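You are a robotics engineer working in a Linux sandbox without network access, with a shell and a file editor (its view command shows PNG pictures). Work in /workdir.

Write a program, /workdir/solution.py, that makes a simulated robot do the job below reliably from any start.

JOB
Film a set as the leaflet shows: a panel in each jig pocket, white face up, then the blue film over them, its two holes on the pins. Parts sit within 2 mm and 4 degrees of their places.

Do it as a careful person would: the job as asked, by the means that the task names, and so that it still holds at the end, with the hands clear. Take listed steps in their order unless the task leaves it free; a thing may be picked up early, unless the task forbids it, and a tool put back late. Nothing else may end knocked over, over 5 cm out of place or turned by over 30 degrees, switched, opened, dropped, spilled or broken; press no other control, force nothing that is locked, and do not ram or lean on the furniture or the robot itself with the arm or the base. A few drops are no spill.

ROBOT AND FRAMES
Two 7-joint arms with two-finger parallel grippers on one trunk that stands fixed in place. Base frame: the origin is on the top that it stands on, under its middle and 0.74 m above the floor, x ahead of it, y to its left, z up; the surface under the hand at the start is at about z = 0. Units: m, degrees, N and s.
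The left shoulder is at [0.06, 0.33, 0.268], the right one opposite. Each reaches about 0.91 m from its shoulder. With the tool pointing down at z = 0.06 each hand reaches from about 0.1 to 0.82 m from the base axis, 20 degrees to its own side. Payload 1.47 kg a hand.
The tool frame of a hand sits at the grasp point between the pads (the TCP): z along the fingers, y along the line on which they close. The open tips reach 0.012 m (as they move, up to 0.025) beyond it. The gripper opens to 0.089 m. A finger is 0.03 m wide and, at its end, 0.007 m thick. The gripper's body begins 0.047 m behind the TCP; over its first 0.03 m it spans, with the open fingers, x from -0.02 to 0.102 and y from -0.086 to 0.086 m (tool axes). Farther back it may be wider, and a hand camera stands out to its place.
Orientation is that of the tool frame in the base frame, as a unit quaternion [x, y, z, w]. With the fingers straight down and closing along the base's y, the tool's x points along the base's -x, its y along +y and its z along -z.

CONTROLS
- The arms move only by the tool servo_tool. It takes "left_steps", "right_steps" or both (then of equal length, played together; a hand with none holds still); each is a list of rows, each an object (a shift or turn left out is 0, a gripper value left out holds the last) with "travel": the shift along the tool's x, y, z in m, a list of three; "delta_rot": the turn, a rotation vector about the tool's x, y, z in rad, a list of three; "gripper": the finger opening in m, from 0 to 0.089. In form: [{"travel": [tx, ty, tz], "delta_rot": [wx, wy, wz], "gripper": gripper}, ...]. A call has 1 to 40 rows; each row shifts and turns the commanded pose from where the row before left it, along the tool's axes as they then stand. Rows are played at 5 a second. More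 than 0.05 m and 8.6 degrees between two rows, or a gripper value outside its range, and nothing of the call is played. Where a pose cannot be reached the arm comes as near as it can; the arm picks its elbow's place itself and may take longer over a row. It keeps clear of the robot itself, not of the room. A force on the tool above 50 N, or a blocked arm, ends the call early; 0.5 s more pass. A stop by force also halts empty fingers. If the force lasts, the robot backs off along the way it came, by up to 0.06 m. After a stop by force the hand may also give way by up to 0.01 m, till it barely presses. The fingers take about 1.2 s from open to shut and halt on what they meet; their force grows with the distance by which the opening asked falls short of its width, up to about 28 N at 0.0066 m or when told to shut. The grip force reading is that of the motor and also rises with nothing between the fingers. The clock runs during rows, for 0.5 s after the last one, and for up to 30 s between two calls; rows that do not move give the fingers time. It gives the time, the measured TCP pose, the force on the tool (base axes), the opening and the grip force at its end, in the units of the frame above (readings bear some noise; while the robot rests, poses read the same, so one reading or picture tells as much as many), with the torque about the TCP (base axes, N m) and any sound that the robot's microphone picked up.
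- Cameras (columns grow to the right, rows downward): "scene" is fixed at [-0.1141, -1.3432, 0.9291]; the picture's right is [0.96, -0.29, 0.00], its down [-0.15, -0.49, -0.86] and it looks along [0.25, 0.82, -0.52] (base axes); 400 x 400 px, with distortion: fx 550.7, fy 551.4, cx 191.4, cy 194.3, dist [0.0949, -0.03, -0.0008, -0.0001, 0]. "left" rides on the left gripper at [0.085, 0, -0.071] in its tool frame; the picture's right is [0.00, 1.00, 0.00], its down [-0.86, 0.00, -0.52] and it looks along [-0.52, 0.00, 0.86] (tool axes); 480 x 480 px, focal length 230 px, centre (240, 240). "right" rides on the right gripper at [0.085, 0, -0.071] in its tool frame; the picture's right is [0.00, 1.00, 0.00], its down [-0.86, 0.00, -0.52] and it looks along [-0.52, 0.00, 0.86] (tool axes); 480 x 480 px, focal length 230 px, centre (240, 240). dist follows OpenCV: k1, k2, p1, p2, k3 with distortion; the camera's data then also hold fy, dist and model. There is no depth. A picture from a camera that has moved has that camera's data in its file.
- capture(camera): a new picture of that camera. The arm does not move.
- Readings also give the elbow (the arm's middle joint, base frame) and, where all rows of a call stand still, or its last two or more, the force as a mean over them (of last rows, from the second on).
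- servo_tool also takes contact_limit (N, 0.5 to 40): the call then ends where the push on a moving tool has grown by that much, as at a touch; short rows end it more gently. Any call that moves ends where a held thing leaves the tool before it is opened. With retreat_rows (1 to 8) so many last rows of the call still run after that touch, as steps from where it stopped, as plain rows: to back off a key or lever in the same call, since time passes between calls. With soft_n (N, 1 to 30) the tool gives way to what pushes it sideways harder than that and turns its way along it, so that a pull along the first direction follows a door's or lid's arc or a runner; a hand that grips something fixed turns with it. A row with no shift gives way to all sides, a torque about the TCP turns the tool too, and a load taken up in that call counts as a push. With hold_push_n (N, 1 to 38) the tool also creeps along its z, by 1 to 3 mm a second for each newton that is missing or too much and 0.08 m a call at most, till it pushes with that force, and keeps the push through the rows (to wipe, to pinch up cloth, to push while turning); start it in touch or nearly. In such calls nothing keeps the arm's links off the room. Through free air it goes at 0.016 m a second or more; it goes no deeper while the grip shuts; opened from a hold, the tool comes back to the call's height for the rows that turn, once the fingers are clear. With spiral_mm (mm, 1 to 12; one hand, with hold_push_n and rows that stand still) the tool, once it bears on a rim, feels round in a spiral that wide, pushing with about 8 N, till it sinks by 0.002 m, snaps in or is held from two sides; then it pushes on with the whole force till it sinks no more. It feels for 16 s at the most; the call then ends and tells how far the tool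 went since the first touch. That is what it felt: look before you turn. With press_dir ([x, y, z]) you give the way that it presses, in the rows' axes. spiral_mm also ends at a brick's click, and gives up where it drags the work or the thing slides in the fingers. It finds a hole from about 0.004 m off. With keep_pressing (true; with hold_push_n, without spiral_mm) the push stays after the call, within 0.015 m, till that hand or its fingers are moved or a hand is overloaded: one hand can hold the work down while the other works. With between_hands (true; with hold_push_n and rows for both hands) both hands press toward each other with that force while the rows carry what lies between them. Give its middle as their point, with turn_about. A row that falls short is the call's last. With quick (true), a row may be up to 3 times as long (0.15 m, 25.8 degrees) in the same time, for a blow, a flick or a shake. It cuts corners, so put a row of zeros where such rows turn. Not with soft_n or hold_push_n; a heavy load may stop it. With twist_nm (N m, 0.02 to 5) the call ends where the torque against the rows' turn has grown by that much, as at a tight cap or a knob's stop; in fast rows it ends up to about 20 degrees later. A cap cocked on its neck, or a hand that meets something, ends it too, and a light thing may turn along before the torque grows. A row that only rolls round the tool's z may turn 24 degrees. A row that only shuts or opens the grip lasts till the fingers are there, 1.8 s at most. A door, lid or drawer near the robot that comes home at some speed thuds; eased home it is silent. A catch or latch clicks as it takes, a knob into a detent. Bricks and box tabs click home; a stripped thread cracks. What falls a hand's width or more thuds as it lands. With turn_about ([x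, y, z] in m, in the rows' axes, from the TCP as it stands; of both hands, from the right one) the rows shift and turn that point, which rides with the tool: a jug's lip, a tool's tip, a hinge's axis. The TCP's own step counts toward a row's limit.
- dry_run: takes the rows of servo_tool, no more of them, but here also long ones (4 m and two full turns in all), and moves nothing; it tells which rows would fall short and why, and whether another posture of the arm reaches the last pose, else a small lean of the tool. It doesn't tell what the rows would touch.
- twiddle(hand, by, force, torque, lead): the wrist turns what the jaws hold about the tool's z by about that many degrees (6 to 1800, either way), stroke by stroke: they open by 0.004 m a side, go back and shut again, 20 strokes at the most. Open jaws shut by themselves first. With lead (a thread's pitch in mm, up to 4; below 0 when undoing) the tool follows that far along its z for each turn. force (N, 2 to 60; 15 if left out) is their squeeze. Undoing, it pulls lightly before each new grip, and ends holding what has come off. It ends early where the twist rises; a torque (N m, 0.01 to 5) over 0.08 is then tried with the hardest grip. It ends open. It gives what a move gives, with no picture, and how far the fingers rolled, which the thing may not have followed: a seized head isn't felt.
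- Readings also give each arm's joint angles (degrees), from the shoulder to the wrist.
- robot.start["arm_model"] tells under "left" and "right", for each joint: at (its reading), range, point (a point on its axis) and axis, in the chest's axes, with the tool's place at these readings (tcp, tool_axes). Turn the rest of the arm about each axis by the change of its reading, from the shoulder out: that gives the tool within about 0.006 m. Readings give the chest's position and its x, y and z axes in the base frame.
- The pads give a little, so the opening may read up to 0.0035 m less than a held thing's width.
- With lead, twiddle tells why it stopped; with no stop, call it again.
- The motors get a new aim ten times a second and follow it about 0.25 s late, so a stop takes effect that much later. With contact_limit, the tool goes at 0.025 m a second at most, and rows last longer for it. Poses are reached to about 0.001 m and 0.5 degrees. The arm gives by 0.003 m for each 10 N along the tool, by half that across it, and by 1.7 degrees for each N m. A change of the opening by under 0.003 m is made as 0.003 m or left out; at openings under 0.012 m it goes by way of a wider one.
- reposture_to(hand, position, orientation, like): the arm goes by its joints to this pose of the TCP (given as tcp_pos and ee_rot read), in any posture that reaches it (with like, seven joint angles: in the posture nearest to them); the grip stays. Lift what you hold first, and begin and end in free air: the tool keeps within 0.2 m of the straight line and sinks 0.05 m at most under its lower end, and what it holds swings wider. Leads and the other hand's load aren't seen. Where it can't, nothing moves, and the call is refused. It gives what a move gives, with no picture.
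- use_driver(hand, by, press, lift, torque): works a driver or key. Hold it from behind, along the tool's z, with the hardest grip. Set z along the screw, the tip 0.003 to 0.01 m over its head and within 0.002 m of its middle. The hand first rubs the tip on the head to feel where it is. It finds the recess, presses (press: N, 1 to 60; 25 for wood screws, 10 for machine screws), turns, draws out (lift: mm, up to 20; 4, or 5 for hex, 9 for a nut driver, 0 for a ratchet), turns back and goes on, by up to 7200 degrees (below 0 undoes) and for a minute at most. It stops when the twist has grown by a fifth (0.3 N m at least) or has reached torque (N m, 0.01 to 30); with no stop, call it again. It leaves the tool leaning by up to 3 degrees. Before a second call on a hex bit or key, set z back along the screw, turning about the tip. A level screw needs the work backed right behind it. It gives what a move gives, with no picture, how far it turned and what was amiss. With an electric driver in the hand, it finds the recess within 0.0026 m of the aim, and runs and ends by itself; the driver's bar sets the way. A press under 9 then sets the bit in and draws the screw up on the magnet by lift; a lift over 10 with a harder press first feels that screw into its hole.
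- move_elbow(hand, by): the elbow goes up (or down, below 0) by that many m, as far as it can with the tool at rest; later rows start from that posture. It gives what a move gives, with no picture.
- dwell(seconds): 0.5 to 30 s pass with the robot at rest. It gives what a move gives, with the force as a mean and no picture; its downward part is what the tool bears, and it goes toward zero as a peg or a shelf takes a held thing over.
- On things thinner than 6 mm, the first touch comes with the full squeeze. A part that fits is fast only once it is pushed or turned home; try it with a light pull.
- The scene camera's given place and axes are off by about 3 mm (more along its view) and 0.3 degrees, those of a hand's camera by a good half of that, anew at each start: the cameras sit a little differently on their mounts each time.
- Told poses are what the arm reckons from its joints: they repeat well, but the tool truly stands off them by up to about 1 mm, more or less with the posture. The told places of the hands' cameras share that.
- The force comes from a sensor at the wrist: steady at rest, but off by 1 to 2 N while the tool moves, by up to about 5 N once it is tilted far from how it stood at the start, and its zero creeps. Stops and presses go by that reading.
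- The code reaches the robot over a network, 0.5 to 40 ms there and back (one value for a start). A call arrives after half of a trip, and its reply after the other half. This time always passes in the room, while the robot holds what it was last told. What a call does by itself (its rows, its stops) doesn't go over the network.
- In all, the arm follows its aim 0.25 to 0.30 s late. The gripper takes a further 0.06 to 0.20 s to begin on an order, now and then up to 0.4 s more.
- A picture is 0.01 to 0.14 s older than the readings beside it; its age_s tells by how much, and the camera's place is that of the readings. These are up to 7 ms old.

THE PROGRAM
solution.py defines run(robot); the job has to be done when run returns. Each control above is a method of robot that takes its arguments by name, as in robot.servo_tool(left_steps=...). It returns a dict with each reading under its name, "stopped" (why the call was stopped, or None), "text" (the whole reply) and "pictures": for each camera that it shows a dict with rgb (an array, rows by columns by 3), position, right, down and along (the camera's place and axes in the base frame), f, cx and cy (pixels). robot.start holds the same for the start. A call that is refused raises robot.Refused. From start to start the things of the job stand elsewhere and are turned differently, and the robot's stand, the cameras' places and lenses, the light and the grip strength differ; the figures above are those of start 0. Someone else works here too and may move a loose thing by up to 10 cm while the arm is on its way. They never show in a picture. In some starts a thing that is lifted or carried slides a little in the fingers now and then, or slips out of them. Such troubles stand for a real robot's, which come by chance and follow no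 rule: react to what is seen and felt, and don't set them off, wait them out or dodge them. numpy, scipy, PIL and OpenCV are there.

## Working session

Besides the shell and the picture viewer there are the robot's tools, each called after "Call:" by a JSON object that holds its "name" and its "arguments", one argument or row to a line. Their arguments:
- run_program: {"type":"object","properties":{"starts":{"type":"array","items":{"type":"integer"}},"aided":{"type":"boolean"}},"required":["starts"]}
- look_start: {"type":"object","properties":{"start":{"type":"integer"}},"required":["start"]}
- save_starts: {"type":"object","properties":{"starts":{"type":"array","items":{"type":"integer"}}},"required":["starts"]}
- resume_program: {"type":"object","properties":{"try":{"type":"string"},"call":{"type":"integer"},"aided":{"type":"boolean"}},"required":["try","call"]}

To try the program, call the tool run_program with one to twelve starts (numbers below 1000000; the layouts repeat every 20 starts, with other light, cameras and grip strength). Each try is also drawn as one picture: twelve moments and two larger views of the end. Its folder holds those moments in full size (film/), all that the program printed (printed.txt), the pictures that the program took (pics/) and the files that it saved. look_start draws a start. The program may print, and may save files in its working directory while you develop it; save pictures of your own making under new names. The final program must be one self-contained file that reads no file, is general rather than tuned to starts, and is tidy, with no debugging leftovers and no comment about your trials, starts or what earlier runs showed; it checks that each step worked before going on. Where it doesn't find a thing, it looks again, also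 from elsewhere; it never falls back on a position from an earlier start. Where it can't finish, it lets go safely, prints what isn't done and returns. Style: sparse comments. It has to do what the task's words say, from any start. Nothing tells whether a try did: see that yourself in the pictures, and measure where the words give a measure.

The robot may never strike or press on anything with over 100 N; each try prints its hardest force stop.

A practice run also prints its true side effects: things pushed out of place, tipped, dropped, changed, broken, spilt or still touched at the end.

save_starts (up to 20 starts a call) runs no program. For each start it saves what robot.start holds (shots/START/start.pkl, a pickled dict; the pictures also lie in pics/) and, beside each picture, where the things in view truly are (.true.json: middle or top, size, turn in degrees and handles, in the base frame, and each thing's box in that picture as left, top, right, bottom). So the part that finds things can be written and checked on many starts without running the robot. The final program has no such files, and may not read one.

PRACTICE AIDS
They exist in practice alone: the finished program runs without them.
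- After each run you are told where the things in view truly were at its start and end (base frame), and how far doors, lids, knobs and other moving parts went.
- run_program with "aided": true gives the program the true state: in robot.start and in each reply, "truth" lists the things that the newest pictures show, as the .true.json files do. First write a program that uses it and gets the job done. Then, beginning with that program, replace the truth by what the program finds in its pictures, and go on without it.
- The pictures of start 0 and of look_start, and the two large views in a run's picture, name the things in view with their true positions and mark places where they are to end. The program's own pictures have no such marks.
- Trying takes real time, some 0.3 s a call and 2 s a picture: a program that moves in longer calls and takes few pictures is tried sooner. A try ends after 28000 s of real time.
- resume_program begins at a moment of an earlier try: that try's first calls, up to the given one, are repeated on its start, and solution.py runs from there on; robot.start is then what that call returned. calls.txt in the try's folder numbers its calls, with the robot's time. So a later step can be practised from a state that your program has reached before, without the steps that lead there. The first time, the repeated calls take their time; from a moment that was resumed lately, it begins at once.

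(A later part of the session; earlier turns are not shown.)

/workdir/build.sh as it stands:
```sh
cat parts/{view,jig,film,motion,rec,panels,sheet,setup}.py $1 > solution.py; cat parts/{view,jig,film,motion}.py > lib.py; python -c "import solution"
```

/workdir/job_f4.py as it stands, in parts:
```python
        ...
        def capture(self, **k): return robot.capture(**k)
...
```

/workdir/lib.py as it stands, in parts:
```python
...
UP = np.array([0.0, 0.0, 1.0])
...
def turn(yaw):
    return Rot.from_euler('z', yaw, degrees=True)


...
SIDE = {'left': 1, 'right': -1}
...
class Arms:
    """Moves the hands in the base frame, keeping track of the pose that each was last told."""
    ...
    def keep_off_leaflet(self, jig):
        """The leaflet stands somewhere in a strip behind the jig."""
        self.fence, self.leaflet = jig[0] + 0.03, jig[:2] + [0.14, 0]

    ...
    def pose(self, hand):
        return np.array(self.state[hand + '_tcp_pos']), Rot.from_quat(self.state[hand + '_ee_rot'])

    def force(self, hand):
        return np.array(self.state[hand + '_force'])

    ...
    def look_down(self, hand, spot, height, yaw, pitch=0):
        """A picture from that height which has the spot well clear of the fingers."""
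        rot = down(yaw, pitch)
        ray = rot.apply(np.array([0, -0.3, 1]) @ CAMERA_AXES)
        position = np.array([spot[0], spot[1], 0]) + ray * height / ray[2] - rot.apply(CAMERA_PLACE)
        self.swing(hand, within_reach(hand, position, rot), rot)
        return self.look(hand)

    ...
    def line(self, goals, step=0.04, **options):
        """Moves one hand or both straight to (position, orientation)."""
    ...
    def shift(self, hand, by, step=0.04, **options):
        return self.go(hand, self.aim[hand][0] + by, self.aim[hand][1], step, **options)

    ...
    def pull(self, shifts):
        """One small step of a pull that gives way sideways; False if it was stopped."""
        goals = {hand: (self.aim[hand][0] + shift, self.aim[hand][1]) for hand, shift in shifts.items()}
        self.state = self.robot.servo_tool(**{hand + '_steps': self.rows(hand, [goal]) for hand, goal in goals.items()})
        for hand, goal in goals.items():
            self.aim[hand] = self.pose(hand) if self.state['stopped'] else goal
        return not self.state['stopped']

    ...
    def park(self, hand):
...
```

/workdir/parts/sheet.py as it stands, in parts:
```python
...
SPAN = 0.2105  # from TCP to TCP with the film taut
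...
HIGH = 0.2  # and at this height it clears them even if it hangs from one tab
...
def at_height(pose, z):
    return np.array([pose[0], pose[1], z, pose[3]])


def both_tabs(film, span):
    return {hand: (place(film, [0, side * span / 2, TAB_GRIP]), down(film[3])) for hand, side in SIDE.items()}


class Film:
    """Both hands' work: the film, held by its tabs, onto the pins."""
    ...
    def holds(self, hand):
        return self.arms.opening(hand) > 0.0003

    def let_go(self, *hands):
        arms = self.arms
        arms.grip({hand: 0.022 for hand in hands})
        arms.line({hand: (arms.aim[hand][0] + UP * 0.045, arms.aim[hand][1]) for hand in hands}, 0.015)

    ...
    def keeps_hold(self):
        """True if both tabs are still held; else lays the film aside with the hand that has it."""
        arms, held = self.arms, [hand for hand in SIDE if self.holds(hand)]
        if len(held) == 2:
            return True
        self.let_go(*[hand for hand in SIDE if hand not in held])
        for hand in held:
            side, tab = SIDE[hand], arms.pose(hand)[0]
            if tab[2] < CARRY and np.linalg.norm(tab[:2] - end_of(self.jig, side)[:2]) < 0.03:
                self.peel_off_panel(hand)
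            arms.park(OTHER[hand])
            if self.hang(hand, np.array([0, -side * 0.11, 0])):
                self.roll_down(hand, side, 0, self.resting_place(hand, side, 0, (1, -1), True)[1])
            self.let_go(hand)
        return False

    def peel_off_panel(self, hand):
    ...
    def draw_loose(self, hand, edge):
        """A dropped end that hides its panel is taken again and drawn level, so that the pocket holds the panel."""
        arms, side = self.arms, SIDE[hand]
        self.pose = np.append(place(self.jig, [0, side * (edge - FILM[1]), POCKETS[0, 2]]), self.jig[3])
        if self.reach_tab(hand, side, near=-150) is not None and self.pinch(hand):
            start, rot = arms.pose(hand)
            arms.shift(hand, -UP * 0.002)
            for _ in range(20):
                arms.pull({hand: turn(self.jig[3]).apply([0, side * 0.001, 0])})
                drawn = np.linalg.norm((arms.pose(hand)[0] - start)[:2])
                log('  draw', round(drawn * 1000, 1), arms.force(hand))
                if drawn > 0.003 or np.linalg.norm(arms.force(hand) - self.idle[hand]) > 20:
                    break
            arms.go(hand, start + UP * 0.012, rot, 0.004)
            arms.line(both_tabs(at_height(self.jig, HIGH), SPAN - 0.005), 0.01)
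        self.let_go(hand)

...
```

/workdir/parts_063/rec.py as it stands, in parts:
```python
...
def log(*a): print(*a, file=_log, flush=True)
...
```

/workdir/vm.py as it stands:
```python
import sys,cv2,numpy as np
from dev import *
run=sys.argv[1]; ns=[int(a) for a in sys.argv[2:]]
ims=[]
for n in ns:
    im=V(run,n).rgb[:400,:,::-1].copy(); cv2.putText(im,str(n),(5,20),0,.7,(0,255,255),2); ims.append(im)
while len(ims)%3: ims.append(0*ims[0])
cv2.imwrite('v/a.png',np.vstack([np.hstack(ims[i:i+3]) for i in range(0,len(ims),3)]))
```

```bash
cd /workdir && cut -c1-200 runs/070_start91/log.txt | head -70; cat parts/panels.py
```

```text
  [view] v000_left_find_jig t=479
jig 0.57119524 [352.  30.   0.   0.]
  [view] v001_right_calibrate t=489
cal [349.77  31.36  -1.11   0.16]
  [view] v002_right_calibrate t=493
cal [347.49  30.28  -0.8    0.13]
mount [-0.6   1.88 -0.44] [349.17  29.68]
  [view] v003_right_find_pin t=496
pin [349.42  30.59  -0.64   0.07]
  [view] v004_left_calibrate t=507
cal [349.77  31.88   0.2    0.1 ]
  [view] v005_left_calibrate t=510
cal [351.93  30.81   0.14   0.05]
mount [-0.54 -1.59 -0.29] [350.32  30.27]
  [view] v006_left_find_pin t=512
pin [350.59  29.94  -0.76   0.11]
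None
  [view] v007_left_survey t=518
  [view] v008_left_survey t=521
  [view] v009_left_survey t=523
  [view] v010_left_survey t=525
  [view] v011_left_survey t=527
  [view] v012_left_survey t=529
seated [False, False, False, False, False, False] [array([406.,  78.,  15.,   0.]), array([406., -15.,  15.,   0.]), array([350., -16.,  14.,   0.]), array([294.,  77.,  15.,   0.]), array([295., -16.
choose [406.  78.  15.   0.] Grip(hand='left', yaw=90, pitch=20, width=0.038, cost=0) [0.1, 0.6, 2.1, 3.1, 4.1, 6.1, 6.1, 6.8, 6.1]
  [view] v013_left_take t=534
panel [405.9   77.51  15.09   0.09  -0.14  -0.07] -> [406.22  77.4   14.75   0.04   0.03   0.05]
  down [-0.22 -0.44  0.43] [-0.3  0.   0.2]
  [view] v014_left_seat t=542
  held [  -7.83   -0.25   20.41  -89.97    0.17 -159.63] off [-0.41  0.37] [ 0.13 -0.24  0.26] jig [350.42  30.43  -0.08   0.04]
  [view] v015_left_seat t=542
  held [  -7.81   -0.03   20.46  -90.02    0.13 -159.55] off [-0.05 -0.29] [ 0.15 -0.19  0.34] jig [350.22  30.47  -0.02   0.02]
  touch [0.1  0.37 0.23]
  [view] v016_left_sees_seated t=548
  placed (array([ 0.03,  0.05, -0.17]), array([ 0.15, -0.06,  0.03])) True
choose [406. -15.  15.   0.] Grip(hand='left', yaw=90, pitch=20, width=0.038, cost=0) [0.1, 0.6, 2.1, 3.1, 4.1, 6.1, 6.1, 6.1, 6.1]
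  [view] v017_left_take t=550
panel [406.11 -15.38  14.86   0.27  -0.41   0.11] -> [406.11 -15.57  14.5    0.31  -0.16   0.37]
  down [-0.01 -0.67 -0.32] [-0.3 -0.1  0.1]
  [view] v018_left_seat t=558
  held [  -7.63   -0.23   19.61  -89.9    -0.32 -159.73] off [ 0.5  -0.37] [0.29 0.27 0.3 ] jig [350.15  30.67  -0.17   0.09]
  [view] v019_left_seat t=559
  held [  -7.69   -0.19   19.8   -89.87   -0.36 -159.5 ] off [0.5  0.02] [-0.15  0.23  0.39] jig [349.85  30.74  -1.01  -0.05]
  touch [-0.1  -0.38  0.04]
  [view] v020_left_sees_seated t=564
  placed (array([-0.32, -0.  , -0.07]), array([-0.2 ,  0.44,  0.46])) True
choose [350. -16.  14.   0.] Grip(hand='left', yaw=90, pitch=20, width=0.038, cost=0) [0.0, 0.5, 2.0, 3.0, 4.0, 6.0, 6.0, 6.0, 6.0]
  [view] v021_left_take t=566
panel [350.23 -15.58  14.4    0.21   0.12   0.71] -> [350.43 -15.82  15.09   0.16  -0.14   0.25]
  down [ 0.07 -0.11  0.89] [-0.1 -0.1 -0.1]
  [view] v022_left_seat t=573
  held [  -7.81   -0.13   21.55  -89.93   -0.81 -159.4 ] off [ 0.59 -1.25] [0.19 0.5  0.24] jig [350.17  30.77   0.11   0.05]
  [view] v023_left_seat t=574
  held [  -7.51    0.05   21.64  -89.87   -0.65 -159.27] off [-0.35  0.09] [ 0.14 -0.34  0.37] jig [350.21  30.23   0.11   0.06]
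  touch [-0.51  0.26  0.87]
  [view] v024_left_sees_seated t=580
  placed (array([-0.57,  0.16,  0.35]), array([ 0.04, -0.8 , -0.09])) True
choose [295. -16.  15.   0.] Grip(hand='left', yaw=90, pitch=20, width=0.038, cost=0) [0.0, 0.5, 2.0, 3.0, 4.0, 6.0, 6.0, 6.0, 6.0]
  [view] v025_left_take t=581
panel [294.56 -15.58  15.05   0.27   0.59   0.44] -> [294.4  -15.79  14.7    0.3    0.2   -0.31]
  down [0.1  0.15 0.28] [-0.1  0.1 -0.1]
  [view] v026_left_seat t=588
  held [  -7.02   -0.32   20.81  -90.18   -0.08 -159.52] off [0.84 0.2 ] [0.3  0.16 0.28] jig [350.37  30.4   -0.01   0.13]
  [view] v027_left_seat t=591
  held [  -6.84   -0.25   20.75  -90.24   -0.57 -159.27] off [-0.28 -0.33] [-0.35  0.88  0.2 ] jig [350.12  30.46   0.06   0.25]
  touch [ 0.4  -0.2  -0.25]
  [view] v028_left_sees_seated t=596
  placed (array([ 0.24, -0.01, -0.13]), array([0.23, 0.29, 0.19])) True
choose [294.  77.  15.   0.] Grip(hand='left', yaw=90, pitch=20, width=0.038, cost=0) [0.0, 0.5, 2.0, 3.0, 4.0, 6.0, 6.0, 6.0, 6.0]
  [view] v029_left_take t=598


class Unfinished(Exception):
    """The job can't be carried on."""


Grip = namedtuple('Grip', 'hand yaw pitch width cost')
# Tilted, so that only the fingers' corners dip: they fit the gap in a pocket's side.
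SIDE_GRIPS = [Grip(hand, yaw, pitch, PANEL_WIDTH, cost)
              for hand, yaw, pitch, cost in (('left', 90, 20, 0), ('left', -90, 20, 0.5), ('left', -90, 40, 2),
                                             ('right', -90, 20, 3), ('right', 90, 20, 4))]
# Only for fetching a panel from a place that no side grip reaches.
END_GRIPS = [Grip(hand, yaw, 45, PANEL_LENGTH, 6) for hand in SIDE for yaw in (0, 180)]


def grip_on(panel, grip):
    rot = attitude(panel) * down(grip.yaw, grip.pitch)
    corner = place(panel, turn(grip.yaw).apply([0.00024 * (45 - grip.pitch), 0, -0.0065]))
    return corner - rot.apply([-0.015, 0, tip_reach(grip.width)]), rot


def tool_for(pose, held):
    rot = attitude(pose) * attitude(held).inv()
    return pose[:3] - rot.apply(held[:3]), rot


def sits_in(panel, jig, pocket, slack=1.0):
    if panel is None:
        return False
    off = attitude(jig).inv().apply(panel[:3] - place(jig, pocket))
    errors = np.abs([*off[:2], wrap(panel[3] - jig[3], 180), *panel[4:]])
    return (errors < slack * np.array([0.0012, 0.0013, 1.2, 2.0, 1.3])).all()


class Panels:
    """Puts a panel into each pocket, the far row first."""

    def __init__(self, arms, jig):
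        self.arms, self.jig = arms, jig
        self.seated = [False] * len(POCKETS)
        self.misses = []

    def fill(self):
        """Ends with all panels seen seated. True if there was any to put in."""
        loose = []
        for turns in range(24):
            loose = loose or self.survey()
            if all(self.seated):
                return turns > 0
            if not loose:
                break
            index = self.seated.index(False)
            pocket = np.append(place(self.jig, POCKETS[index]), self.jig[3])
            pick, grip = self.choose(loose, pocket)
            panel = loose.pop(pick)
            held = self.take(panel, grip)
            if held is None:
                self.misses.append((panel, grip))
            elif grip in END_GRIPS:
                lean = attitude(panel[:4]) * turn(grip.yaw)
                self.set_down(grip, held, np.append(panel[:3] + lean.apply([0.08, 0, 0]), panel[3]))
            elif self.carry(grip, held, pocket):
                self.seated[index] = self.seat(grip, held, POCKETS[index])
            else:
                self.misses += [(panel, grip)] * self.holds(grip)
                self.set_down(grip, held, panel[:4])
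            if not self.seated[index] or all(self.seated):
                loose = []
        raise Unfinished(f'{self.seated.count(False)} of the pockets could not be filled')

    def choose(self, loose, pocket):
        """Which panel to take for a pocket, and how. Those lying on the jig come first."""
        def cost(panel, grip):
            ends = [panel[:4]] + [pocket] * (grip in SIDE_GRIPS)
            missed = sum(other == grip and np.linalg.norm(where[:2] - panel[:2]) < 0.02 for where, other in self.misses)
            return grip.cost + 3 * missed + sum(self.arms.strain(grip.hand, *grip_on(pose, grip)) for pose in ends)

        def order(pick):
            distance = np.linalg.norm((loose[pick][:2] - pocket[:2]) * [2, 1])
            return distance + (grips[pick] in END_GRIPS) - 2 * (np.abs(loose[pick][:2] - self.jig[:2]).max() < 0.15)

        grips = [min(SIDE_GRIPS + END_GRIPS, key=lambda grip: cost(panel, grip)) for panel in loose]
        pick = min(range(len(loose)), key=order)
        log('choose', mm(loose[pick][:4]).round(), grips[pick], [round(float(cost(loose[pick], g)), 1) for g in SIDE_GRIPS + END_GRIPS])
        return pick, grips[pick]

    def survey(self):
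        """Checks that the seated panels are still in, and gives the poses of the others."""
        arms = self.arms
        arms.make_room('left', down(90), 0.08)
        view = arms.look_down('left', self.jig, 0.21, 90, 10)
        jig = self.seen_jig(view)
        fits = [fit_panel(view, np.append(place(jig, pocket), jig[3])) for pocket in POCKETS]
        self.seated = [done and sits_in(fit, jig, pocket, 2.2) for done, fit, pocket in zip(self.seated, fits, POCKETS)]
        taken = [fit for fit, done in zip(fits, self.seated) if done]
        loose = []

        def note(panels):
            for panel in panels:
                if panel is not None and all(np.linalg.norm(panel[:2] - other[:2]) > 0.015 for other in taken + loose):
                    loose.append(panel)

        note(fits + spot_panels(view, jig, (0.14, 0.16)))
        for offset, yaw in (((0, 0.26), 90), ((0, 0.12), 45), ((0, 0.38), 90), ((-0.1, 0.1), 135), ((0, -0.12), 90)):
            if len(taken) + len(loose) >= len(POCKETS):
                break
            spot = self.jig[:2] + offset
            note(spot_panels(arms.look_down('left', spot, 0.39, yaw), spot, (0.24, 0.24)))
        log('seated', self.seated, [mm(p[:4]).round() for p in loose])
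        return loose

    def seen_jig(self, view, hidden=None):
        fit = fit_jig(view, self.jig, hidden=hidden)
        return fit if fit is not None and np.linalg.norm(fit[:2] - self.jig[:2]) < 0.003 else self.jig

    def holds(self, grip):
        return bool(abs(self.arms.opening(grip.hand) - grip.width) < 0.0025 and self.arms.squeezes(grip.hand))

    def let_go(self, grip):
        self.arms.grip({grip.hand: grip.width + 0.009})
        self.arms.shift(grip.hand, UP * 0.028, 0.015)

    def take(self, panel, grip):
        """Lifts a panel. Gives its pose in the tool's frame, or None."""
        arms, hand = self.arms, grip.hand
        arms.make_room(hand, grip_on(panel, grip)[1], 0.06)
        if abs(arms.opening(hand) - grip.width - 0.009) > 0.003:
            arms.grip({hand: grip.width + 0.009})
        for _ in range(3):
            position, rot = grip_on(panel[:4], grip)
            position[2] = max(position[2], 0.037) + 0.026
            if arms.aim[hand][0][2] > 0.12:
                arms.swing(hand, np.append(position[:2], arms.aim[hand][0][2]), rot)
            arms.go(hand, position, rot)
            view = arms.look(hand)
            close = [p for p in spot_panels(view, panel, (0.07, 0.08)) if np.linalg.norm(p[:2] - panel[:2]) < 0.025]
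            fits = (fit_panel(view, guess, firm=0.05) for guess in [panel] + close)
            fit = next((fit for fit in fits if fit is not None), None)
            log('panel', mm(panel), '->', mm(fit))
            if fit is None or not arms.reached(hand, position):
                return None
            fit[3] = panel[3] + wrap(fit[3] - panel[3], 180)
            steady = np.linalg.norm(fit[:3] - panel[:3]) < 0.007 and abs(fit[3] - panel[3]) < 5
            panel = fit if np.abs(fit[4:]).max() > 2.5 else fit[:4]
            if steady:
                break
        position, rot = grip_on(panel, grip)
        arms.go(hand, position + UP * 0.011, rot)
        if arms.reached(hand, position + UP * 0.011):
            arms.go(hand, position, rot, 0.001, contact_limit=2.5)
        log('  down', mm(arms.pose(hand)[0] - position), arms.force(hand))
        if np.linalg.norm(arms.pose(hand)[0] - position) < 0.0055:
            arms.grip({hand: grip.width - 0.004})
        if not self.holds(grip):
            self.let_go(grip)
            return None
        position, rot = arms.pose(hand)
        held = pose_of(rot.inv().apply(panel[:3] - position), rot.inv() * attitude(panel))
        arms.shift(hand, UP * (max(0.042, panel[2] + 0.012) - panel[2]), 0.012)
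        return held

    def carry(self, grip, held, pose):
        """Brings the held panel over a pose. True if it got there."""
        position, rot = tool_for(pose, held)
        self.arms.swing(grip.hand, position + UP * 0.027, rot)
        if not self.holds(grip): both('  LOST')
        return self.holds(grip) and self.arms.reached(grip.hand, position + UP * 0.027)

    def set_down(self, grip, held, pose):
        if self.holds(grip):
            self.carry(grip, held, pose)
        if self.holds(grip):
            self.arms.shift(grip.hand, -UP * 0.045, 0.002, contact_limit=2.0)
        self.let_go(grip)

    def seat(self, grip, held, pocket):
        """Centres the held panel over a pocket, lowers it till it touches and lets go. True if it then sits."""
        arms, jig, hand = self.arms, self.jig, grip.hand
        for height in (0.027, 0.006, 0.006, 0.006):
            position, rot = tool_for(np.append(place(jig, pocket), jig[3]), held)
            if height < 0.01:
                arms.settle({hand: (position + UP * height, rot)}, 0.0005, 4)
            if not self.holds(grip):
                both('  LOST')
                self.let_go(grip)
                return False
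            view = arms.look(hand)
            panel = fit_panel(view, pose_of(view.tcp + view.rot.apply(held[:3]), view.rot * attitude(held)), firm=0.3)
            if panel is None:
                both('  no fit in hand')
                continue
            hidden = view.outline(place(panel, box_corners((-0.022, 0.022), (-0.042, 0.042), (0, -0.003))))
            jig = self.seen_jig(view, hidden)
            held = pose_of(view.rot.inv().apply(panel[:3] - view.tcp), view.rot.inv() * attitude(panel))
            off = panel[:2] - place(jig, pocket)[:2]
            log('  held', mm(held), 'off', mm(off), panel[3:] , 'jig', mm(jig))
            if height < 0.01 and np.abs(off).max() < 0.0007 and abs(panel[3] - jig[3]) < 0.7:
                break
        arms.go(hand, position - UP * 0.003, rot, 0.0005, contact_limit=2.0)
        log('  touch', mm(arms.pose(hand)[0] - position))
        self.let_go(grip)
        if self.sees_seated(hand, pocket):
            return True
        arms.shift(hand, UP * 0.012 + turn(grip.yaw).apply([0.02, 0, 0]))
        return self.sees_seated(hand, pocket)

    def sees_seated(self, hand, pocket):
        view = self.arms.look(hand)
        jig = self.seen_jig(view)
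        panel = fit_panel(view, np.append(place(jig, pocket), jig[3]))
        log('  placed', None if panel is None else (mm(panel[:3] - place(jig, pocket)), panel[3:]), sits_in(panel, jig, pocket))
        return sits_in(panel, jig, pocket)
```

```bash
cd /workdir && grep -a "^seated" runs/070_start91/log.txt | cut -c1-400; python vm.py 070_start91 7 8 12 2>&1 | tail -2
```

```text
seated [False, False, False, False, False, False] [array([406.,  78.,  15.,   0.]), array([406., -15.,  15.,   0.]), array([350., -16.,  14.,   0.]), array([294.,  77.,  15.,   0.]), array([295., -16.,  15.,   0.])]
seated [np.True_, np.True_, np.True_, np.True_, np.True_, False] []
```

View /workdir/v/a.png

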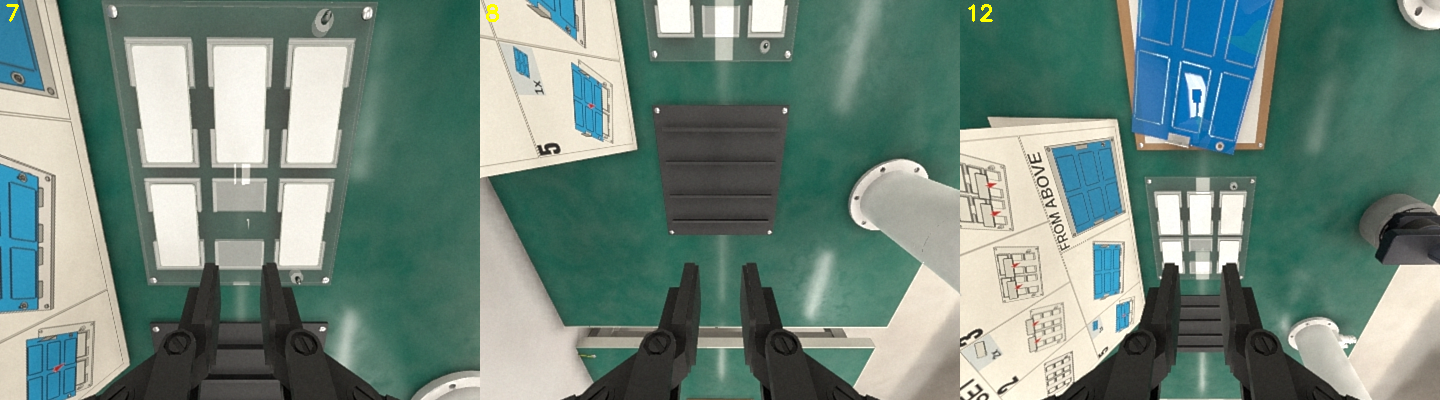

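```bash
cd /workdir && sed -n 294,345p runs/068_start91/calls.txt | tr '\n' ';'; echo; cat job_k2.py; cut -c1-160 runs/067_start91/log.txt; cat parts/motion.py
```

```text
294 399.8 s servo_tool;295 401.7 s servo_tool;296 403.1 s servo_tool;297 404.5 s servo_tool;298 405.8 s servo_tool;299 406.8 s servo_tool;300 414.7 s servo_tool;301 414.8 s capture;302 415.8 s servo_tool;303 417.5 s servo_tool;304 425.5 s servo_tool;305 426.6 s servo_tool;306 426.6 s capture;307 427.9 s servo_tool;308 427.9 s capture;309 428.7 s servo_tool;310 431.5 s servo_tool;311 432.2 s servo_tool;312 434.0 s servo_tool;313 434.8 s servo_tool;314 435.5 s servo_tool;315 436.3 s servo_tool;316 437.0 s servo_tool;317 437.8 s servo_tool;318 438.6 s servo_tool;319 439.3 s servo_tool;320 440.1 s servo_tool;321 441.6 s servo_tool;322 445.8 s servo_tool;323 447.2 s servo_tool;324 448.3 s servo_tool;325 451.6 s servo_tool;326 452.6 s move_elbow;327 453.4 s servo_tool;328 455.4 s servo_tool;329 456.2 s servo_tool;330 459.4 s servo_tool;331 460.1 s servo_tool;332 460.9 s servo_tool;333 461.6 s servo_tool;334 462.4 s servo_tool;335 463.1 s servo_tool;336 463.9 s servo_tool;337 464.7 s servo_tool;338 465.4 s servo_tool;339 466.2 s servo_tool;340 466.9 s servo_tool;341 468.3 s servo_tool;342 469.7 s servo_tool;343 470.6 s servo_tool;344 473.4 s servo_tool;345 474.4 s move_elbow;


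def truth(robot, hand):
    r = robot.capture(camera=hand)
    _count[0] += 1
    cv2.imwrite(f'p{_count[0]:02d}.png', r['pictures'][hand]['rgb'][:, :, ::-1])
    t = r.get('truth')
    t = t['things'] if isinstance(t, dict) and 'things' in t else t
    log('   p%02d' % _count[0], [(x['name'][:1], *(np.array(x['centre']) * 1000).round().astype(int).tolist()) for x in t if 'leaf' not in x['name']])


def run(robot):
    arms = Arms(robot)
    jig = np.array([0.35, 0.03, 0, 0])
    arms.keep_off_leaflet(jig)
    hand, free, side = 'right', 'left', 1
    yaw = jig[3] - side * 90
    log(mm(arms.pose(hand)[0]), arms.force(hand), mm(arms.pose(free)[0]))

    def tip_at(y, z, x=0.0):
        return place(jig, [x, side * y, POCKETS[0, 2] + z + tip_reach(0)])

    view = arms.look(free)
    ys = np.arange(0.11, -0.01, -0.001)
    lines = place(jig, box_corners((-0.036, -0.028, 0.03, 0.038), side * ys, [POCKETS[0, 2]])).reshape(4, -1, 3)
    edge = ys[(view.sample(view.blue, lines).mean(axis=0) > 0.4).argmax()]
    log('edge', edge)
    film = Film(arms, jig)
    film.pose = np.append(place(jig, [0, side * (edge - FILM[1]), POCKETS[0, 2]]), jig[3])
    arms.go(free, tip_at(0.17, 0.1), down(yaw))
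    foot = film.reach_tab(free, side, near=-150)
    log('foot', mm(foot), film.pinch(free), arms.force(free))
    truth(robot, free)
    arms.shift(free, -UP * 0.002)
    for k in range(30):
        ok = arms.pull({free: np.array([0, side * 0.001 * PARAM, 0])})
        log('  pull', mm(arms.pose(free)[0]), arms.force(free), arms.force(hand), arms.opening(free))
        if not ok or np.linalg.norm(arms.force(free)) > 32 or abs(arms.pose(free)[0][1] - foot[1]) > 0.003: break
    truth(robot, free)
    arms.line(both_tabs(at_height(jig, 0.06), SPAN - 0.005), 0.004, contact_limit=20)
    truth(robot, free)
    log(arms.force(free), arms.force(hand))
    arms.line(both_tabs(at_height(jig, 0.2), SPAN - 0.005), 0.02)
    truth(robot, free); truth(robot, 'scene')
    arms.line(both_tabs(at_height(jig, 0.2) + [0, -0.2, 0, 0], SPAN - 0.005), 0.02)
    truth(robot, free); truth(robot, 'scene')
PARAM = 1
[350.6 -72.9 108.6] [ 0.  -0.3 -0.3] [350.1 170.1  90.3]
  [view] v000_left_run t=415
edge 0.08599999999999998
  [view] v001_left_reach_tab t=427
  end left [354.8  118.8   16.59  -0.1 ] [354.96 119.    16.65  -0.1 ] False
  [view] v002_left_reach_tab t=428
  end left [362.51 118.79   9.48  -0.11] [354.9  118.75  16.76  -0.11] True
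foot [354.9  118.75  16.76  -0.11] True [-0.1 -2.8  0.1]
   p04 [('f', 294, -16, 14), ('f', 294, 76, 14), ('b', 353, 23, 58)]
  pull [354.8 118.1  44.9] [-0.6 -4.7  1.7] [-0.4 -0.4 -0.1] 0.0011
  pull [354.9 118.3  44.9] [-2.2 -5.8  2.2] [-0.5 -0.4 -0.2] 0.0011
  pull [355.  118.5  44.9] [-1.5 -7.4  1.2] [-0.3 -0.5 -0.2] 0.0011
  pull [354.9 118.8  45.1] [-0.7 -8.3  0.8] [-0.4 -0.5 -0.1] 0.0011
  pull [355.1 119.   45.3] [-1.6 -9.8  0.8] [-0.6 -0.4 -0.1] 0.0011
  pull [355.  119.   45.1] [ -1.8 -11.2   1.3] [-0.6 -0.2  0. ] 0.0011
  pull [355.4 124.4  45. ] [-0.5 -3.7  2.1] [-0.2  3.  -2.2] 0.0008
   p05 [('f', 294, -16, 14), ('b', 354, 27, 57)]
   p06 [('f', 294, -16, 14), ('f', 406, 77, 14), ('f', 406, -16, 14), ('f', 295, 76, 14), ('b', 351, 30, 50)]
[ 2.3  0.1 -0.1] [-2.9 -0.5 -0.1]
   p07 [('f', 294, -16, 14), ('f', 295, 76, 14), ('f', 350, 77, 14), ('b', 351, 30, 190)]
   p08 [('f', 294, -16, 14), ('f', 406, 77, 14), ('f', 406, -16, 14), ('f', 295, 76, 14), ('f', 350, 77, 14), ('b', 351, 30, 190)]
   p09 [('f', 294, -16, 14), ('f', 406, 77, 14), ('f', 350, -16, 14), ('f', 406, -16, 14), ('f', 295, 76, 14), ('f', 350, 77, 14), ('b', 350, -170, 189)]
   p10 [('f', 294, -16, 14), ('f', 406, 77, 14), ('f', 350, -16, 14), ('f', 406, -16, 14), ('f', 295, 76, 14), ('f', 350, 77, 14), ('b', 350, -170, 189)]


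SHOULDER = {'left': np.array([0.06, 0.33]), 'right': np.array([0.06, -0.33])}
SIDE = {'left': 1, 'right': -1}
OTHER = {'left': 'right', 'right': 'left'}
SHOULDER_HEIGHT = 0.268
FLANGE = 0.247  # from the TCP back to the wrist
WALL = 0.78
CLEAR = 0.31  # a hand this high passes over everything on the table


def excess(*terms):
    return sum(max(term, 0) ** 2 for term in terms)


def polar(hand, position):
    dx, dy = position[:2] - SHOULDER[hand]
    return np.hypot(dx, dy), np.degrees(np.arctan2(dy, dx))


def heading(rot):
    across = rot.apply([0, 1, 0])
    return np.degrees(np.arctan2(-across[0], across[1]))


def within_reach(hand, position, rot):
    """The position, drawn towards the shoulder as far as it takes to keep the arm bent."""
    out = position - rot.apply([0, 0, FLANGE]) - [*SHOULDER[hand], SHOULDER_HEIGHT]
    room = np.sqrt(0.68 ** 2 - out[2] ** 2) / np.linalg.norm(out[:2])
    return position - out * [1, 1, 0] * max(1 - room, 0)


def wrist(hand, position, yaw, near=0.0):
    """About what the last joint reads with the elbow up; past its range the elbow has to swing out."""
    return near + wrap(SIDE[hand] * (yaw - polar(hand, position)[1]) - 180 - near)


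class Arms:
    """Moves the hands in the base frame, keeping track of the pose that each was last told."""

    def __init__(self, robot):
        self.robot, self.state = robot, robot.start
        self.aim = {hand: self.pose(hand) for hand in SIDE}
        self.mount = {hand: np.zeros(3) for hand in SIDE}
        self.fence, self.leaflet = 0.3, None

    def keep_off_leaflet(self, jig):
        """The leaflet stands somewhere in a strip behind the jig."""
        self.fence, self.leaflet = jig[0] + 0.03, jig[:2] + [0.14, 0]

    def strain(self, hand, position, rot, near=0.0):
        """How awkward a pose is for the arm, and how close it comes to the columns, the leaflet or the wall."""
        radius = np.linalg.norm(position - rot.apply([0, 0, FLANGE]) - [*SHOULDER[hand], SHOULDER_HEIGHT])
        parts = position, position + rot.apply(CAMERA_PLACE)
        gap = min(min(excess(self.leaflet[0] - x, abs(y - self.leaflet[1]) - 0.33) ** 0.5, WALL - x)
                  for x, y, _ in parts)
        column = min(polar(owner, p)[0] for owner in SIDE for p in parts)
        return excess((0.26 - radius) / 0.025, (radius - 0.64) / 0.03, (0.1 - gap) / 0.06, (0.16 - column) / 0.012,
                      (abs(wrist(hand, position, heading(rot), near)) - 170) / 15)

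    def reached(self, hand, position):
        return np.linalg.norm(self.pose(hand)[0] - position) < 0.005

    def pose(self, hand):
        return np.array(self.state[hand + '_tcp_pos']), Rot.from_quat(self.state[hand + '_ee_rot'])

    def force(self, hand):
        return np.array(self.state[hand + '_force'])

    def opening(self, hand):
        return self.state[hand + '_gripper_width']

    def squeezes(self, hand):
        return self.state[hand + '_gripper_force'] > 4

    def look(self, hand):
        picture = self.robot.capture(camera=hand)['pictures'][hand]
        return View(picture, self.pose(hand), self.opening(hand), self.mount[hand])

    def look_down(self, hand, spot, height, yaw, pitch=0):
        """A picture from that height which has the spot well clear of the fingers."""
        rot = down(yaw, pitch)
        ray = rot.apply(np.array([0, -0.3, 1]) @ CAMERA_AXES)
        position = np.array([spot[0], spot[1], 0]) + ray * height / ray[2] - rot.apply(CAMERA_PLACE)
        self.swing(hand, within_reach(hand, position, rot), rot)
        return self.look(hand)

    def rows(self, hand, path):
        rows, (position, rot) = [], self.aim[hand]
        for next_position, next_rot in path:
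            rows.append({'travel': rot.inv().apply(next_position - position).tolist(),
                         'delta_rot': (rot.inv() * next_rot).as_rotvec().tolist()})
            position, rot = next_position, next_rot
        return rows

    def play(self, paths, **options):
        """Follows a list of close poses for one hand or both. False if it was stopped or fell far short."""
        for first in range(0, len(next(iter(paths.values()))), 40):
            parts = {hand: path[first:first + 40] for hand, path in paths.items()}
            steps = {hand + '_steps': self.rows(hand, part) for hand, part in parts.items()}
            self.state = self.robot.servo_tool(**steps, **options)
            for hand, part in parts.items():
                self.update_aim(hand, *part[-1])
            if self.state['stopped'] or any(self.strayed(hand, *part[-1]) for hand, part in parts.items()):
                return False
        return True

    def strayed(self, hand, position, rot):
        now, now_rot = self.pose(hand)
        return np.linalg.norm(now - position) > 0.01 or (now_rot.inv() * rot).magnitude() > 0.05

    def update_aim(self, hand, position, rot):
        now, now_rot = self.pose(hand)
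        loaded = np.linalg.norm(self.force(hand)) > 2.5
        if self.state['stopped'] or self.strayed(hand, position, rot) or not (loaded or self.reached(hand, position)):
            self.aim[hand] = now, now_rot
        else:
            gain = 0.0 if loaded else 0.5
            twist = (rot.inv() * now_rot).as_rotvec()
            self.aim[hand] = position + gain * (now - position), rot * Rot.from_rotvec(gain * twist)

    def line(self, goals, step=0.04, **options):
        """Moves one hand or both straight to (position, orientation)."""
        spans = {hand: (np.asarray(position) - self.aim[hand][0], (self.aim[hand][1].inv() * rot).as_rotvec())
                 for hand, (position, rot) in goals.items()}
        count = 1 + max(int(max(np.linalg.norm(shift) / step, np.linalg.norm(spin) / 0.13))
                        for shift, spin in spans.values())
        return self.play({hand: [(self.aim[hand][0] + shift * t, self.aim[hand][1] * Rot.from_rotvec(spin * t))
                                 for t in np.arange(1, count + 1) / count]
                          for hand, (shift, spin) in spans.items()}, **options)

    def go(self, hand, position, rot, step=0.04, **options):
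        return self.line({hand: (position, rot)}, step, **options)

    def shift(self, hand, by, step=0.04, **options):
        return self.go(hand, self.aim[hand][0] + by, self.aim[hand][1], step, **options)

    def rise(self, hand, height):
        position, rot = self.aim[hand]
        if position[2] < height - 0.003:
            self.go(hand, within_reach(hand, np.append(position[:2], height), rot), rot)

    def swing(self, hand, position, rot, step=0.04, near=None):
        """Moves round the shoulder and behind the fence, turning the way that the wrist has room for."""
        start, start_rot = self.aim[hand]
        joint = wrist(hand, start, heading(start_rot), self.state[hand + '_joint angles'][6])
        goal = wrist(hand, position, heading(rot), joint if near is None else near)
        if near is None and abs(goal) > 190:
            goal = wrap(goal)
        (r0, a0), (r1, a1) = polar(hand, start), polar(hand, position)
        spin = a1 - a0 + SIDE[hand] * (goal - joint)
        lean = (start_rot.inv() * turn(-spin) * rot).as_rotvec()
        t = np.linspace(0, 1, 400)[:, None]
        angle = np.radians(a0 + t * (a1 - a0))
        room = max(self.fence, start[0], position[0]) - SHOULDER[hand][0]
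        radius = np.minimum(r0 + t * (r1 - r0), room / np.maximum(np.cos(angle), 0.01))
        points = np.hstack([SHOULDER[hand] + radius * np.hstack([np.cos(angle), np.sin(angle)]),
                            start[2] + t * (position[2] - start[2])])
        effort = np.maximum(np.linalg.norm(np.diff(points, axis=0), axis=1) / step,
                            (np.radians(abs(spin)) + np.linalg.norm(lean)) / 399 / (3.2 * step)).cumsum()
        count = int(effort[-1]) + 1
        picks = np.minimum(np.searchsorted(effort, effort[-1] * np.arange(1, count + 1) / count) + 1, 399)
        return self.play({hand: [(points[i], turn(spin * t[i, 0]) * start_rot * Rot.from_rotvec(lean * t[i, 0]))
                                 for i in picks]})

    def settle(self, goals, within=0.0004, tries=5):
        """Repeats a move until the joints, which go in small jumps, leave the tools close to their poses."""
        for _ in range(tries):
            self.line(goals)
            if all(np.linalg.norm((self.pose(hand)[0] - goal[0])[:2]) <= within for hand, goal in goals.items()):
                break

    def pull(self, shifts):
        """One small step of a pull that gives way sideways; False if it was stopped."""
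        goals = {hand: (self.aim[hand][0] + shift, self.aim[hand][1]) for hand, shift in shifts.items()}
        self.state = self.robot.servo_tool(**{hand + '_steps': self.rows(hand, [goal]) for hand, goal in goals.items()})
        for hand, goal in goals.items():
            self.aim[hand] = self.pose(hand) if self.state['stopped'] else goal
        return not self.state['stopped']

    def grip(self, openings):
        steps = {hand + '_steps': [{'gripper': width}, {}] for hand, width in openings.items()}
        self.state = self.robot.servo_tool(**steps)

    def put_down(self):
        """Lowers whatever is held until it touches, and lets go."""
        self.aim = {hand: self.pose(hand) for hand in SIDE}
        held = [hand for hand in SIDE if self.squeezes(hand)]
        if held:
            goals = {hand: (np.append(self.aim[hand][0][:2], 0.02), self.aim[hand][1]) for hand in held}
            self.line(goals, 0.005, contact_limit=2.5)
            self.grip({hand: min(self.opening(hand) + 0.015, 0.089) for hand in held})
            for hand in held:
                self.shift(hand, UP * 0.04, 0.015)

    def make_room(self, hand, rot, height):
        """Parks the other hand and raises this one, above the leaflet if it has far to turn."""
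        far = abs(wrap(heading(rot) - heading(self.aim[hand][1]))) > 50
        self.rise(hand, CLEAR if far else height)
        self.park(OTHER[hand])

    def park(self, hand):
        position = np.array([0.22, 0.53 * SIDE[hand], CLEAR + 0.02])
        if np.linalg.norm(self.aim[hand][0] - position) < 0.01:
            return
        self.rise(hand, CLEAR if self.aim[hand][0][0] > self.fence else 0.15)
        self.swing(hand, position, down(SIDE[hand] * 90))
        try:
            self.state = self.robot.move_elbow(hand=hand, by=0.3)
        except self.robot.Refused:
            pass
        self.aim[hand] = self.pose(hand)
```

```bash
cd /workdir && cat > job_k5.py <<'EOF'


def run(robot):
    for hand in ('left', 'right', 'scene'):
        r = robot.capture(camera=hand)
        cv2.imwrite(f'p_{hand}.png', r['pictures'][hand]['rgb'][:, :, ::-1])
        t = r.get('truth')
        t = t['things'] if isinstance(t, dict) and 'things' in t else t
        print([(x['name'][:1], *(np.array(x['centre']) * 1000).round().astype(int).tolist()) for x in t if 'leaf' not in x['name']])
    print(r['left_tcp_pos'], r['right_tcp_pos'])
EOF
bash build.sh job_k5.py
```

```text
(no output)
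```

Call:
{"name": "resume_program", "arguments": {
  "try": "068_start91",
  "call": 322,
  "aided": true
}}

```text
start 91: the program crashed; ended at 446 s after 3 calls; force stops 0; side effects: fs film is still touched; picture: runs/071_start91/film.png
truly, at the start (base frame, m): framed light panel middle [0.418, 0.351, 0.014], turned -90.0 degrees; framed light panel middle [0.415, 0.253, 0.014], turned -94.0 degrees; framed light panel middle [0.349, 0.353, 0.014], turned -92.0 degrees; framed light panel middle [0.35, 0.246, 0.014], turned -91.0 degrees; framed light panel middle [0.277, 0.343, 0.014], turned -84.0 degrees; framed light panel middle [0.282, 0.247, 0.014], turned -90.0 degrees; blue tabbed film middle [0.56, -0.441, 0.013], turned -44.0 degrees; filming leaflet middle [0.573, 0.041, 0.133], turned -91.0 degrees
truly, at the end (base frame, m): framed light panel middle [0.294, -0.016, 0.014], turned -90.0 degrees; framed light panel middle [0.406, 0.077, 0.014], turned -90.0 degrees; framed light panel middle [0.35, -0.016, 0.014], turned -90.0 degrees; framed light panel middle [0.406, -0.016, 0.014], turned -90.0 degrees; framed light panel middle [0.294, 0.076, 0.014], turned -90.0 degrees; blue tabbed film middle [0.348, 0.031, 0.191], turned -89.0 degrees; filming leaflet middle [0.573, 0.041, 0.133], turned -91.0 degrees
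[('f', 294, -16, 14), ('f', 406, 77, 14), ('f', 350, -16, 14), ('f', 406, -16, 14), ('f', 294, 76, 14), ('f', 345, 87, 198), ('b', 348, 31, 191)]
[('f', 294, -16, 14), ('f', 406, 77, 14), ('f', 350, -16, 14), ('f', 406, -16, 14), ('f', 294, 76, 14), ('f', 345, 87, 198), ('b', 348, 31, 191)]
[('f', 294, -16, 14), ('f', 406, 77, 14), ('f', 350, -16, 14), ('f', 406, -16, 14), ('f', 294, 76, 14), ('b', 348, 31, 191)]
Traceback (most recent call last):
  File "solution.py", line 1372, in run
    print(r['left_tcp_pos'], r['right_tcp_pos'])
          ~^^^^^^^^^^^^^^^^
KeyError: 'left_tcp_pos'
```

Call:
{"name": "resume_program", "arguments": {
  "try": "068_start91",
  "call": 325,
  "aided": true
}}

```text
start 91: the program crashed; ended at 451 s after 3 calls; force stops 0; side effects: fs film is still touched; picture: runs/072_start91/film.png
truly, at the start (base frame, m): framed light panel middle [0.418, 0.351, 0.014], turned -90.0 degrees; framed light panel middle [0.415, 0.253, 0.014], turned -94.0 degrees; framed light panel middle [0.349, 0.353, 0.014], turned -92.0 degrees; framed light panel middle [0.35, 0.246, 0.014], turned -91.0 degrees; framed light panel middle [0.277, 0.343, 0.014], turned -84.0 degrees; framed light panel middle [0.282, 0.247, 0.014], turned -90.0 degrees; blue tabbed film middle [0.56, -0.441, 0.013], turned -44.0 degrees; filming leaflet middle [0.573, 0.041, 0.133], turned -91.0 degrees
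truly, at the end (base frame, m): framed light panel middle [0.294, -0.016, 0.014], turned -90.0 degrees; framed light panel middle [0.406, 0.077, 0.014], turned -90.0 degrees; framed light panel middle [0.406, -0.016, 0.014], turned -90.0 degrees; framed light panel middle [0.294, 0.076, 0.014], turned -90.0 degrees; blue tabbed film middle [0.353, -0.038, 0.115], turned 115.0 degrees; filming leaflet middle [0.573, 0.041, 0.133], turned -91.0 degrees
[('f', 294, -16, 14), ('b', 353, -47, 114)]
[('f', 294, -16, 14), ('f', 406, 77, 14), ('f', 350, -16, 14), ('f', 294, 76, 14), ('b', 353, -43, 115)]
[('f', 294, -16, 14), ('f', 406, 77, 14), ('f', 350, -16, 14), ('f', 406, -16, 14), ('f', 294, 76, 14), ('b', 353, -39, 115)]
Traceback (most recent call last):
  File "solution.py", line 1372, in run
    print(r['left_tcp_pos'], r['right_tcp_pos'])
          ~^^^^^^^^^^^^^^^^
KeyError: 'left_tcp_pos'
```

```bash
cd /workdir && python - <<'EOF'
p='parts/sheet.py'
s=open(p).read()
old=s[s.index("            start, rot = arms.pose(hand)\n            arms.shift(hand, -UP * 0.002)"):s.index("        self.let_go(hand)\n\n    def see_ring")]
new='''            start = arms.pose(hand)[0]
            arms.shift(hand, -UP * 0.002)
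            for _ in range(20):
                arms.pull({hand: turn(self.jig[3]).apply([0, side * 0.001, 0])})
                drawn = np.linalg.norm((arms.pose(hand)[0] - start)[:2])
                log('  draw', round(drawn * 1000, 1), arms.force(hand))
                if drawn > 0.003 or np.linalg.norm(arms.force(hand) - self.idle[hand]) > 20:
                    break
            for height, step in ((0.06, 0.005), (HIGH, 0.02)):
                arms.line(both_tabs(at_height(self.jig, height), SPAN - 0.005), step)
'''
s=s.replace(old,new)
open(p,'w').write(s)
EOF
cat > job_k3.py <<'EOF'


def truth(robot):
    seen = set()
    for hand in ('left', 'right', 'scene'):
        t = robot.capture(camera=hand).get('truth')
        t = t['things'] if isinstance(t, dict) and 'things' in t else t
        seen |= {(x['name'][:1], *(np.array(x['centre']) * 1000).round().astype(int).tolist()) for x in t if 'leaf' not in x['name']}
    print(sorted(seen))


def run(robot):
    arms = Arms(robot)
    jig = np.array([0.35, 0.03, 0, 0])
    arms.keep_off_leaflet(jig)
    film = Film(arms, jig)
    film.idle = {hand: arms.force(hand) for hand in SIDE}
    print(film.keeps_hold())
    for hand in SIDE:
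        arms.park(hand)
    arms.look_down('left', jig, 0.21, 90, 10)
    truth(robot)
EOF
bash build.sh job_k3.py
```

```text
(no output)
```

Call:
{"name": "resume_program", "arguments": {
  "try": "064_start91",
  "call": 295,
  "aided": true
}}

```text
start 91: the program ran to its end; ended at 410 s after 11 calls; force stops 2, the hardest at 69 N; side effects: fs film is still touched; picture: runs/073_start91/film.png
truly, at the start (base frame, m): framed light panel middle [0.418, 0.351, 0.014], turned -90.0 degrees; framed light panel middle [0.415, 0.253, 0.014], turned -94.0 degrees; framed light panel middle [0.349, 0.353, 0.014], turned -92.0 degrees; framed light panel middle [0.35, 0.246, 0.014], turned -91.0 degrees; framed light panel middle [0.277, 0.343, 0.014], turned -84.0 degrees; framed light panel middle [0.282, 0.247, 0.014], turned -90.0 degrees; blue tabbed film middle [0.56, -0.441, 0.013], turned -44.0 degrees; filming leaflet middle [0.573, 0.041, 0.133], turned -91.0 degrees
truly, at the end (base frame, m): framed light panel middle [0.294, -0.016, 0.014], turned -90.0 degrees; framed light panel middle [0.406, 0.077, 0.014], turned -90.0 degrees; framed light panel middle [0.35, -0.016, 0.014], turned -90.0 degrees; framed light panel middle [0.406, -0.016, 0.014], turned -90.0 degrees; framed light panel middle [0.294, 0.076, 0.014], turned -90.0 degrees; framed light panel middle [0.35, 0.076, 0.014], turned -90.0 degrees; blue tabbed film middle [0.384, 0.0, 0.1], turned -94.0 degrees; filming leaflet middle [0.573, 0.041, 0.133], turned -91.0 degrees
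True
  [short] left [220. 530. 330.] 415.3 83.2 stopped in row 4 (left hand): the force on the tool passed its limit at 69 N (the readings [15.2, -21.5, 9.8, 148.1, 8.5, 53.0, -154.0]
  [short] right [350.1 -72.8 150. ] 39.9 6.2  [26.0, -10.8, 17.2, 139.2, 6.4, 45.3, -141.3]
  [short] right [ 220. -530.  330.] 507.5 88.7 stopped in row 3 (left hand): the force on the tool passed its limit at 68 N (the readings [25.7, -14.7, 12.6, 140.2, 9.1, 46.7, -146.2]
  [short] left [350.    85.23 125.32] 24.1 16.1 stopped in row 11 (left hand): the held thing left the tool; the commanded pose is now the [13.3, -13.3, 23.3, 145.8, 20.4, 42.2, -84.5]
[('b', 384, 0, 100), ('f', 294, -16, 14), ('f', 294, 76, 14), ('f', 350, -16, 14), ('f', 350, 76, 14), ('f', 406, -16, 14), ('f', 406, 77, 14)]
```

```bash
cd /workdir && python - <<'EOF'
s=open('job_k3.py').read()
s=s.replace("    print(film.keeps_hold())\n","    assert not film.holds('left')\n    film.draw_loose('left', 0.086)\n    truth(robot)\n    print(film.keeps_hold())\n")
s=s.replace("    assert not film.holds('left')\n","")
open('job_k3.py','w').write(s)
EOF
bash build.sh job_k3.py
```

```text
(no output)
```

Call:
{"name": "resume_program", "arguments": {
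  "try": "068_start91",
  "call": 302,
  "aided": true
}}

```text
start 91: the program ran to its end; ended at 460 s after 34 calls; force stops 0; side effects: fs film is still touched; picture: runs/074_start91/film.png
truly, at the start (base frame, m): framed light panel middle [0.418, 0.351, 0.014], turned -90.0 degrees; framed light panel middle [0.415, 0.253, 0.014], turned -94.0 degrees; framed light panel middle [0.349, 0.353, 0.014], turned -92.0 degrees; framed light panel middle [0.35, 0.246, 0.014], turned -91.0 degrees; framed light panel middle [0.277, 0.343, 0.014], turned -84.0 degrees; framed light panel middle [0.282, 0.247, 0.014], turned -90.0 degrees; blue tabbed film middle [0.56, -0.441, 0.013], turned -44.0 degrees; filming leaflet middle [0.573, 0.041, 0.133], turned -91.0 degrees
truly, at the end (base frame, m): framed light panel middle [0.294, -0.016, 0.014], turned -90.0 degrees; framed light panel middle [0.406, 0.077, 0.014], turned -90.0 degrees; framed light panel middle [0.35, -0.016, 0.014], turned -90.0 degrees; framed light panel middle [0.406, -0.016, 0.014], turned -90.0 degrees; framed light panel middle [0.294, 0.076, 0.014], turned -90.0 degrees; blue tabbed film middle [0.265, -0.533, 0.215], turned 176.0 degrees; filming leaflet middle [0.573, 0.041, 0.133], turned -91.0 degrees
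[('b', 354, -52, 115), ('b', 354, -50, 115), ('b', 354, -40, 116), ('f', 294, -16, 14), ('f', 294, 76, 14), ('f', 350, -47, 67), ('f', 350, -36, 66), ('f', 350, -16, 14), ('f', 406, -16, 14), ('f', 406, 77, 14)]
True
[('b', 265, -533, 215), ('f', 294, -16, 14), ('f', 294, 76, 14), ('f', 350, -16, 14), ('f', 406, -16, 14), ('f', 406, 77, 14)]
```

```bash
cd /workdir && cut -c1-160 runs/074_start91/log.txt
```

```text
  [view] v000_left_reach_tab t=426
  end left [354.68 118.03  17.37  -0.14] [354.99 118.51  16.63  -0.14] False
  [view] v001_left_reach_tab t=428
  end left [354.8  117.8   16.53  -0.17] [355.3  118.24  15.5   -0.17] True
  draw 0.2 [-1.6 -3.3  2.7]
  draw 0.4 [-0.8 -4.7  1.7]
  draw 0.8 [-1.  -7.4  1.2]
  draw 0.9 [-1.3 -7.9  1.2]
  draw 1.2 [ -1.7 -10.1   0.8]
  draw 1.4 [ -1.6 -11.9   0.9]
  draw 6.4 [-1.1 -3.9  2.2]
  [view] v002_left_run t=460
```

```bash
cd /workdir && grep -a "film edge" runs/0[4-6]*/printed.txt runs/0[4-6]*/log.txt | cut -c1-130 | sort -u | head -50; grep -n -E "^(FILM|HOLE|POCKETS|FACE|PANEL_LENGTH)" parts/*.py
```

```text
runs/040_start18/log.txt:  film edge 0.05299999999999995 held at [ 350.3 -271.2  153.1]
runs/040_start18/printed.txt:  film edge 0.05299999999999995 held at [ 350.3 -271.2  153.1]
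runs/060_start68/log.txt:  film edge 0.107 held at [ 295.  -117.7   75.4]
runs/068_start91/log.txt:  film edge 0.08599999999999998 held at [350.6 -72.9 108.6]
runs/068_start91/printed.txt:  film edge 0.08599999999999998 held at [350.6 -72.9 108.6]
parts/film.py:4:FILM = (0.080, 0.106)
parts/film.py:5:HOLE = np.array([-0.056, 0.098, 0.0])
parts/jig.py:4:POCKETS = np.array([[x, y, 0.015] for x in (0.056, 0.0, -0.056) for y in (0.0465, -0.0465)])
```

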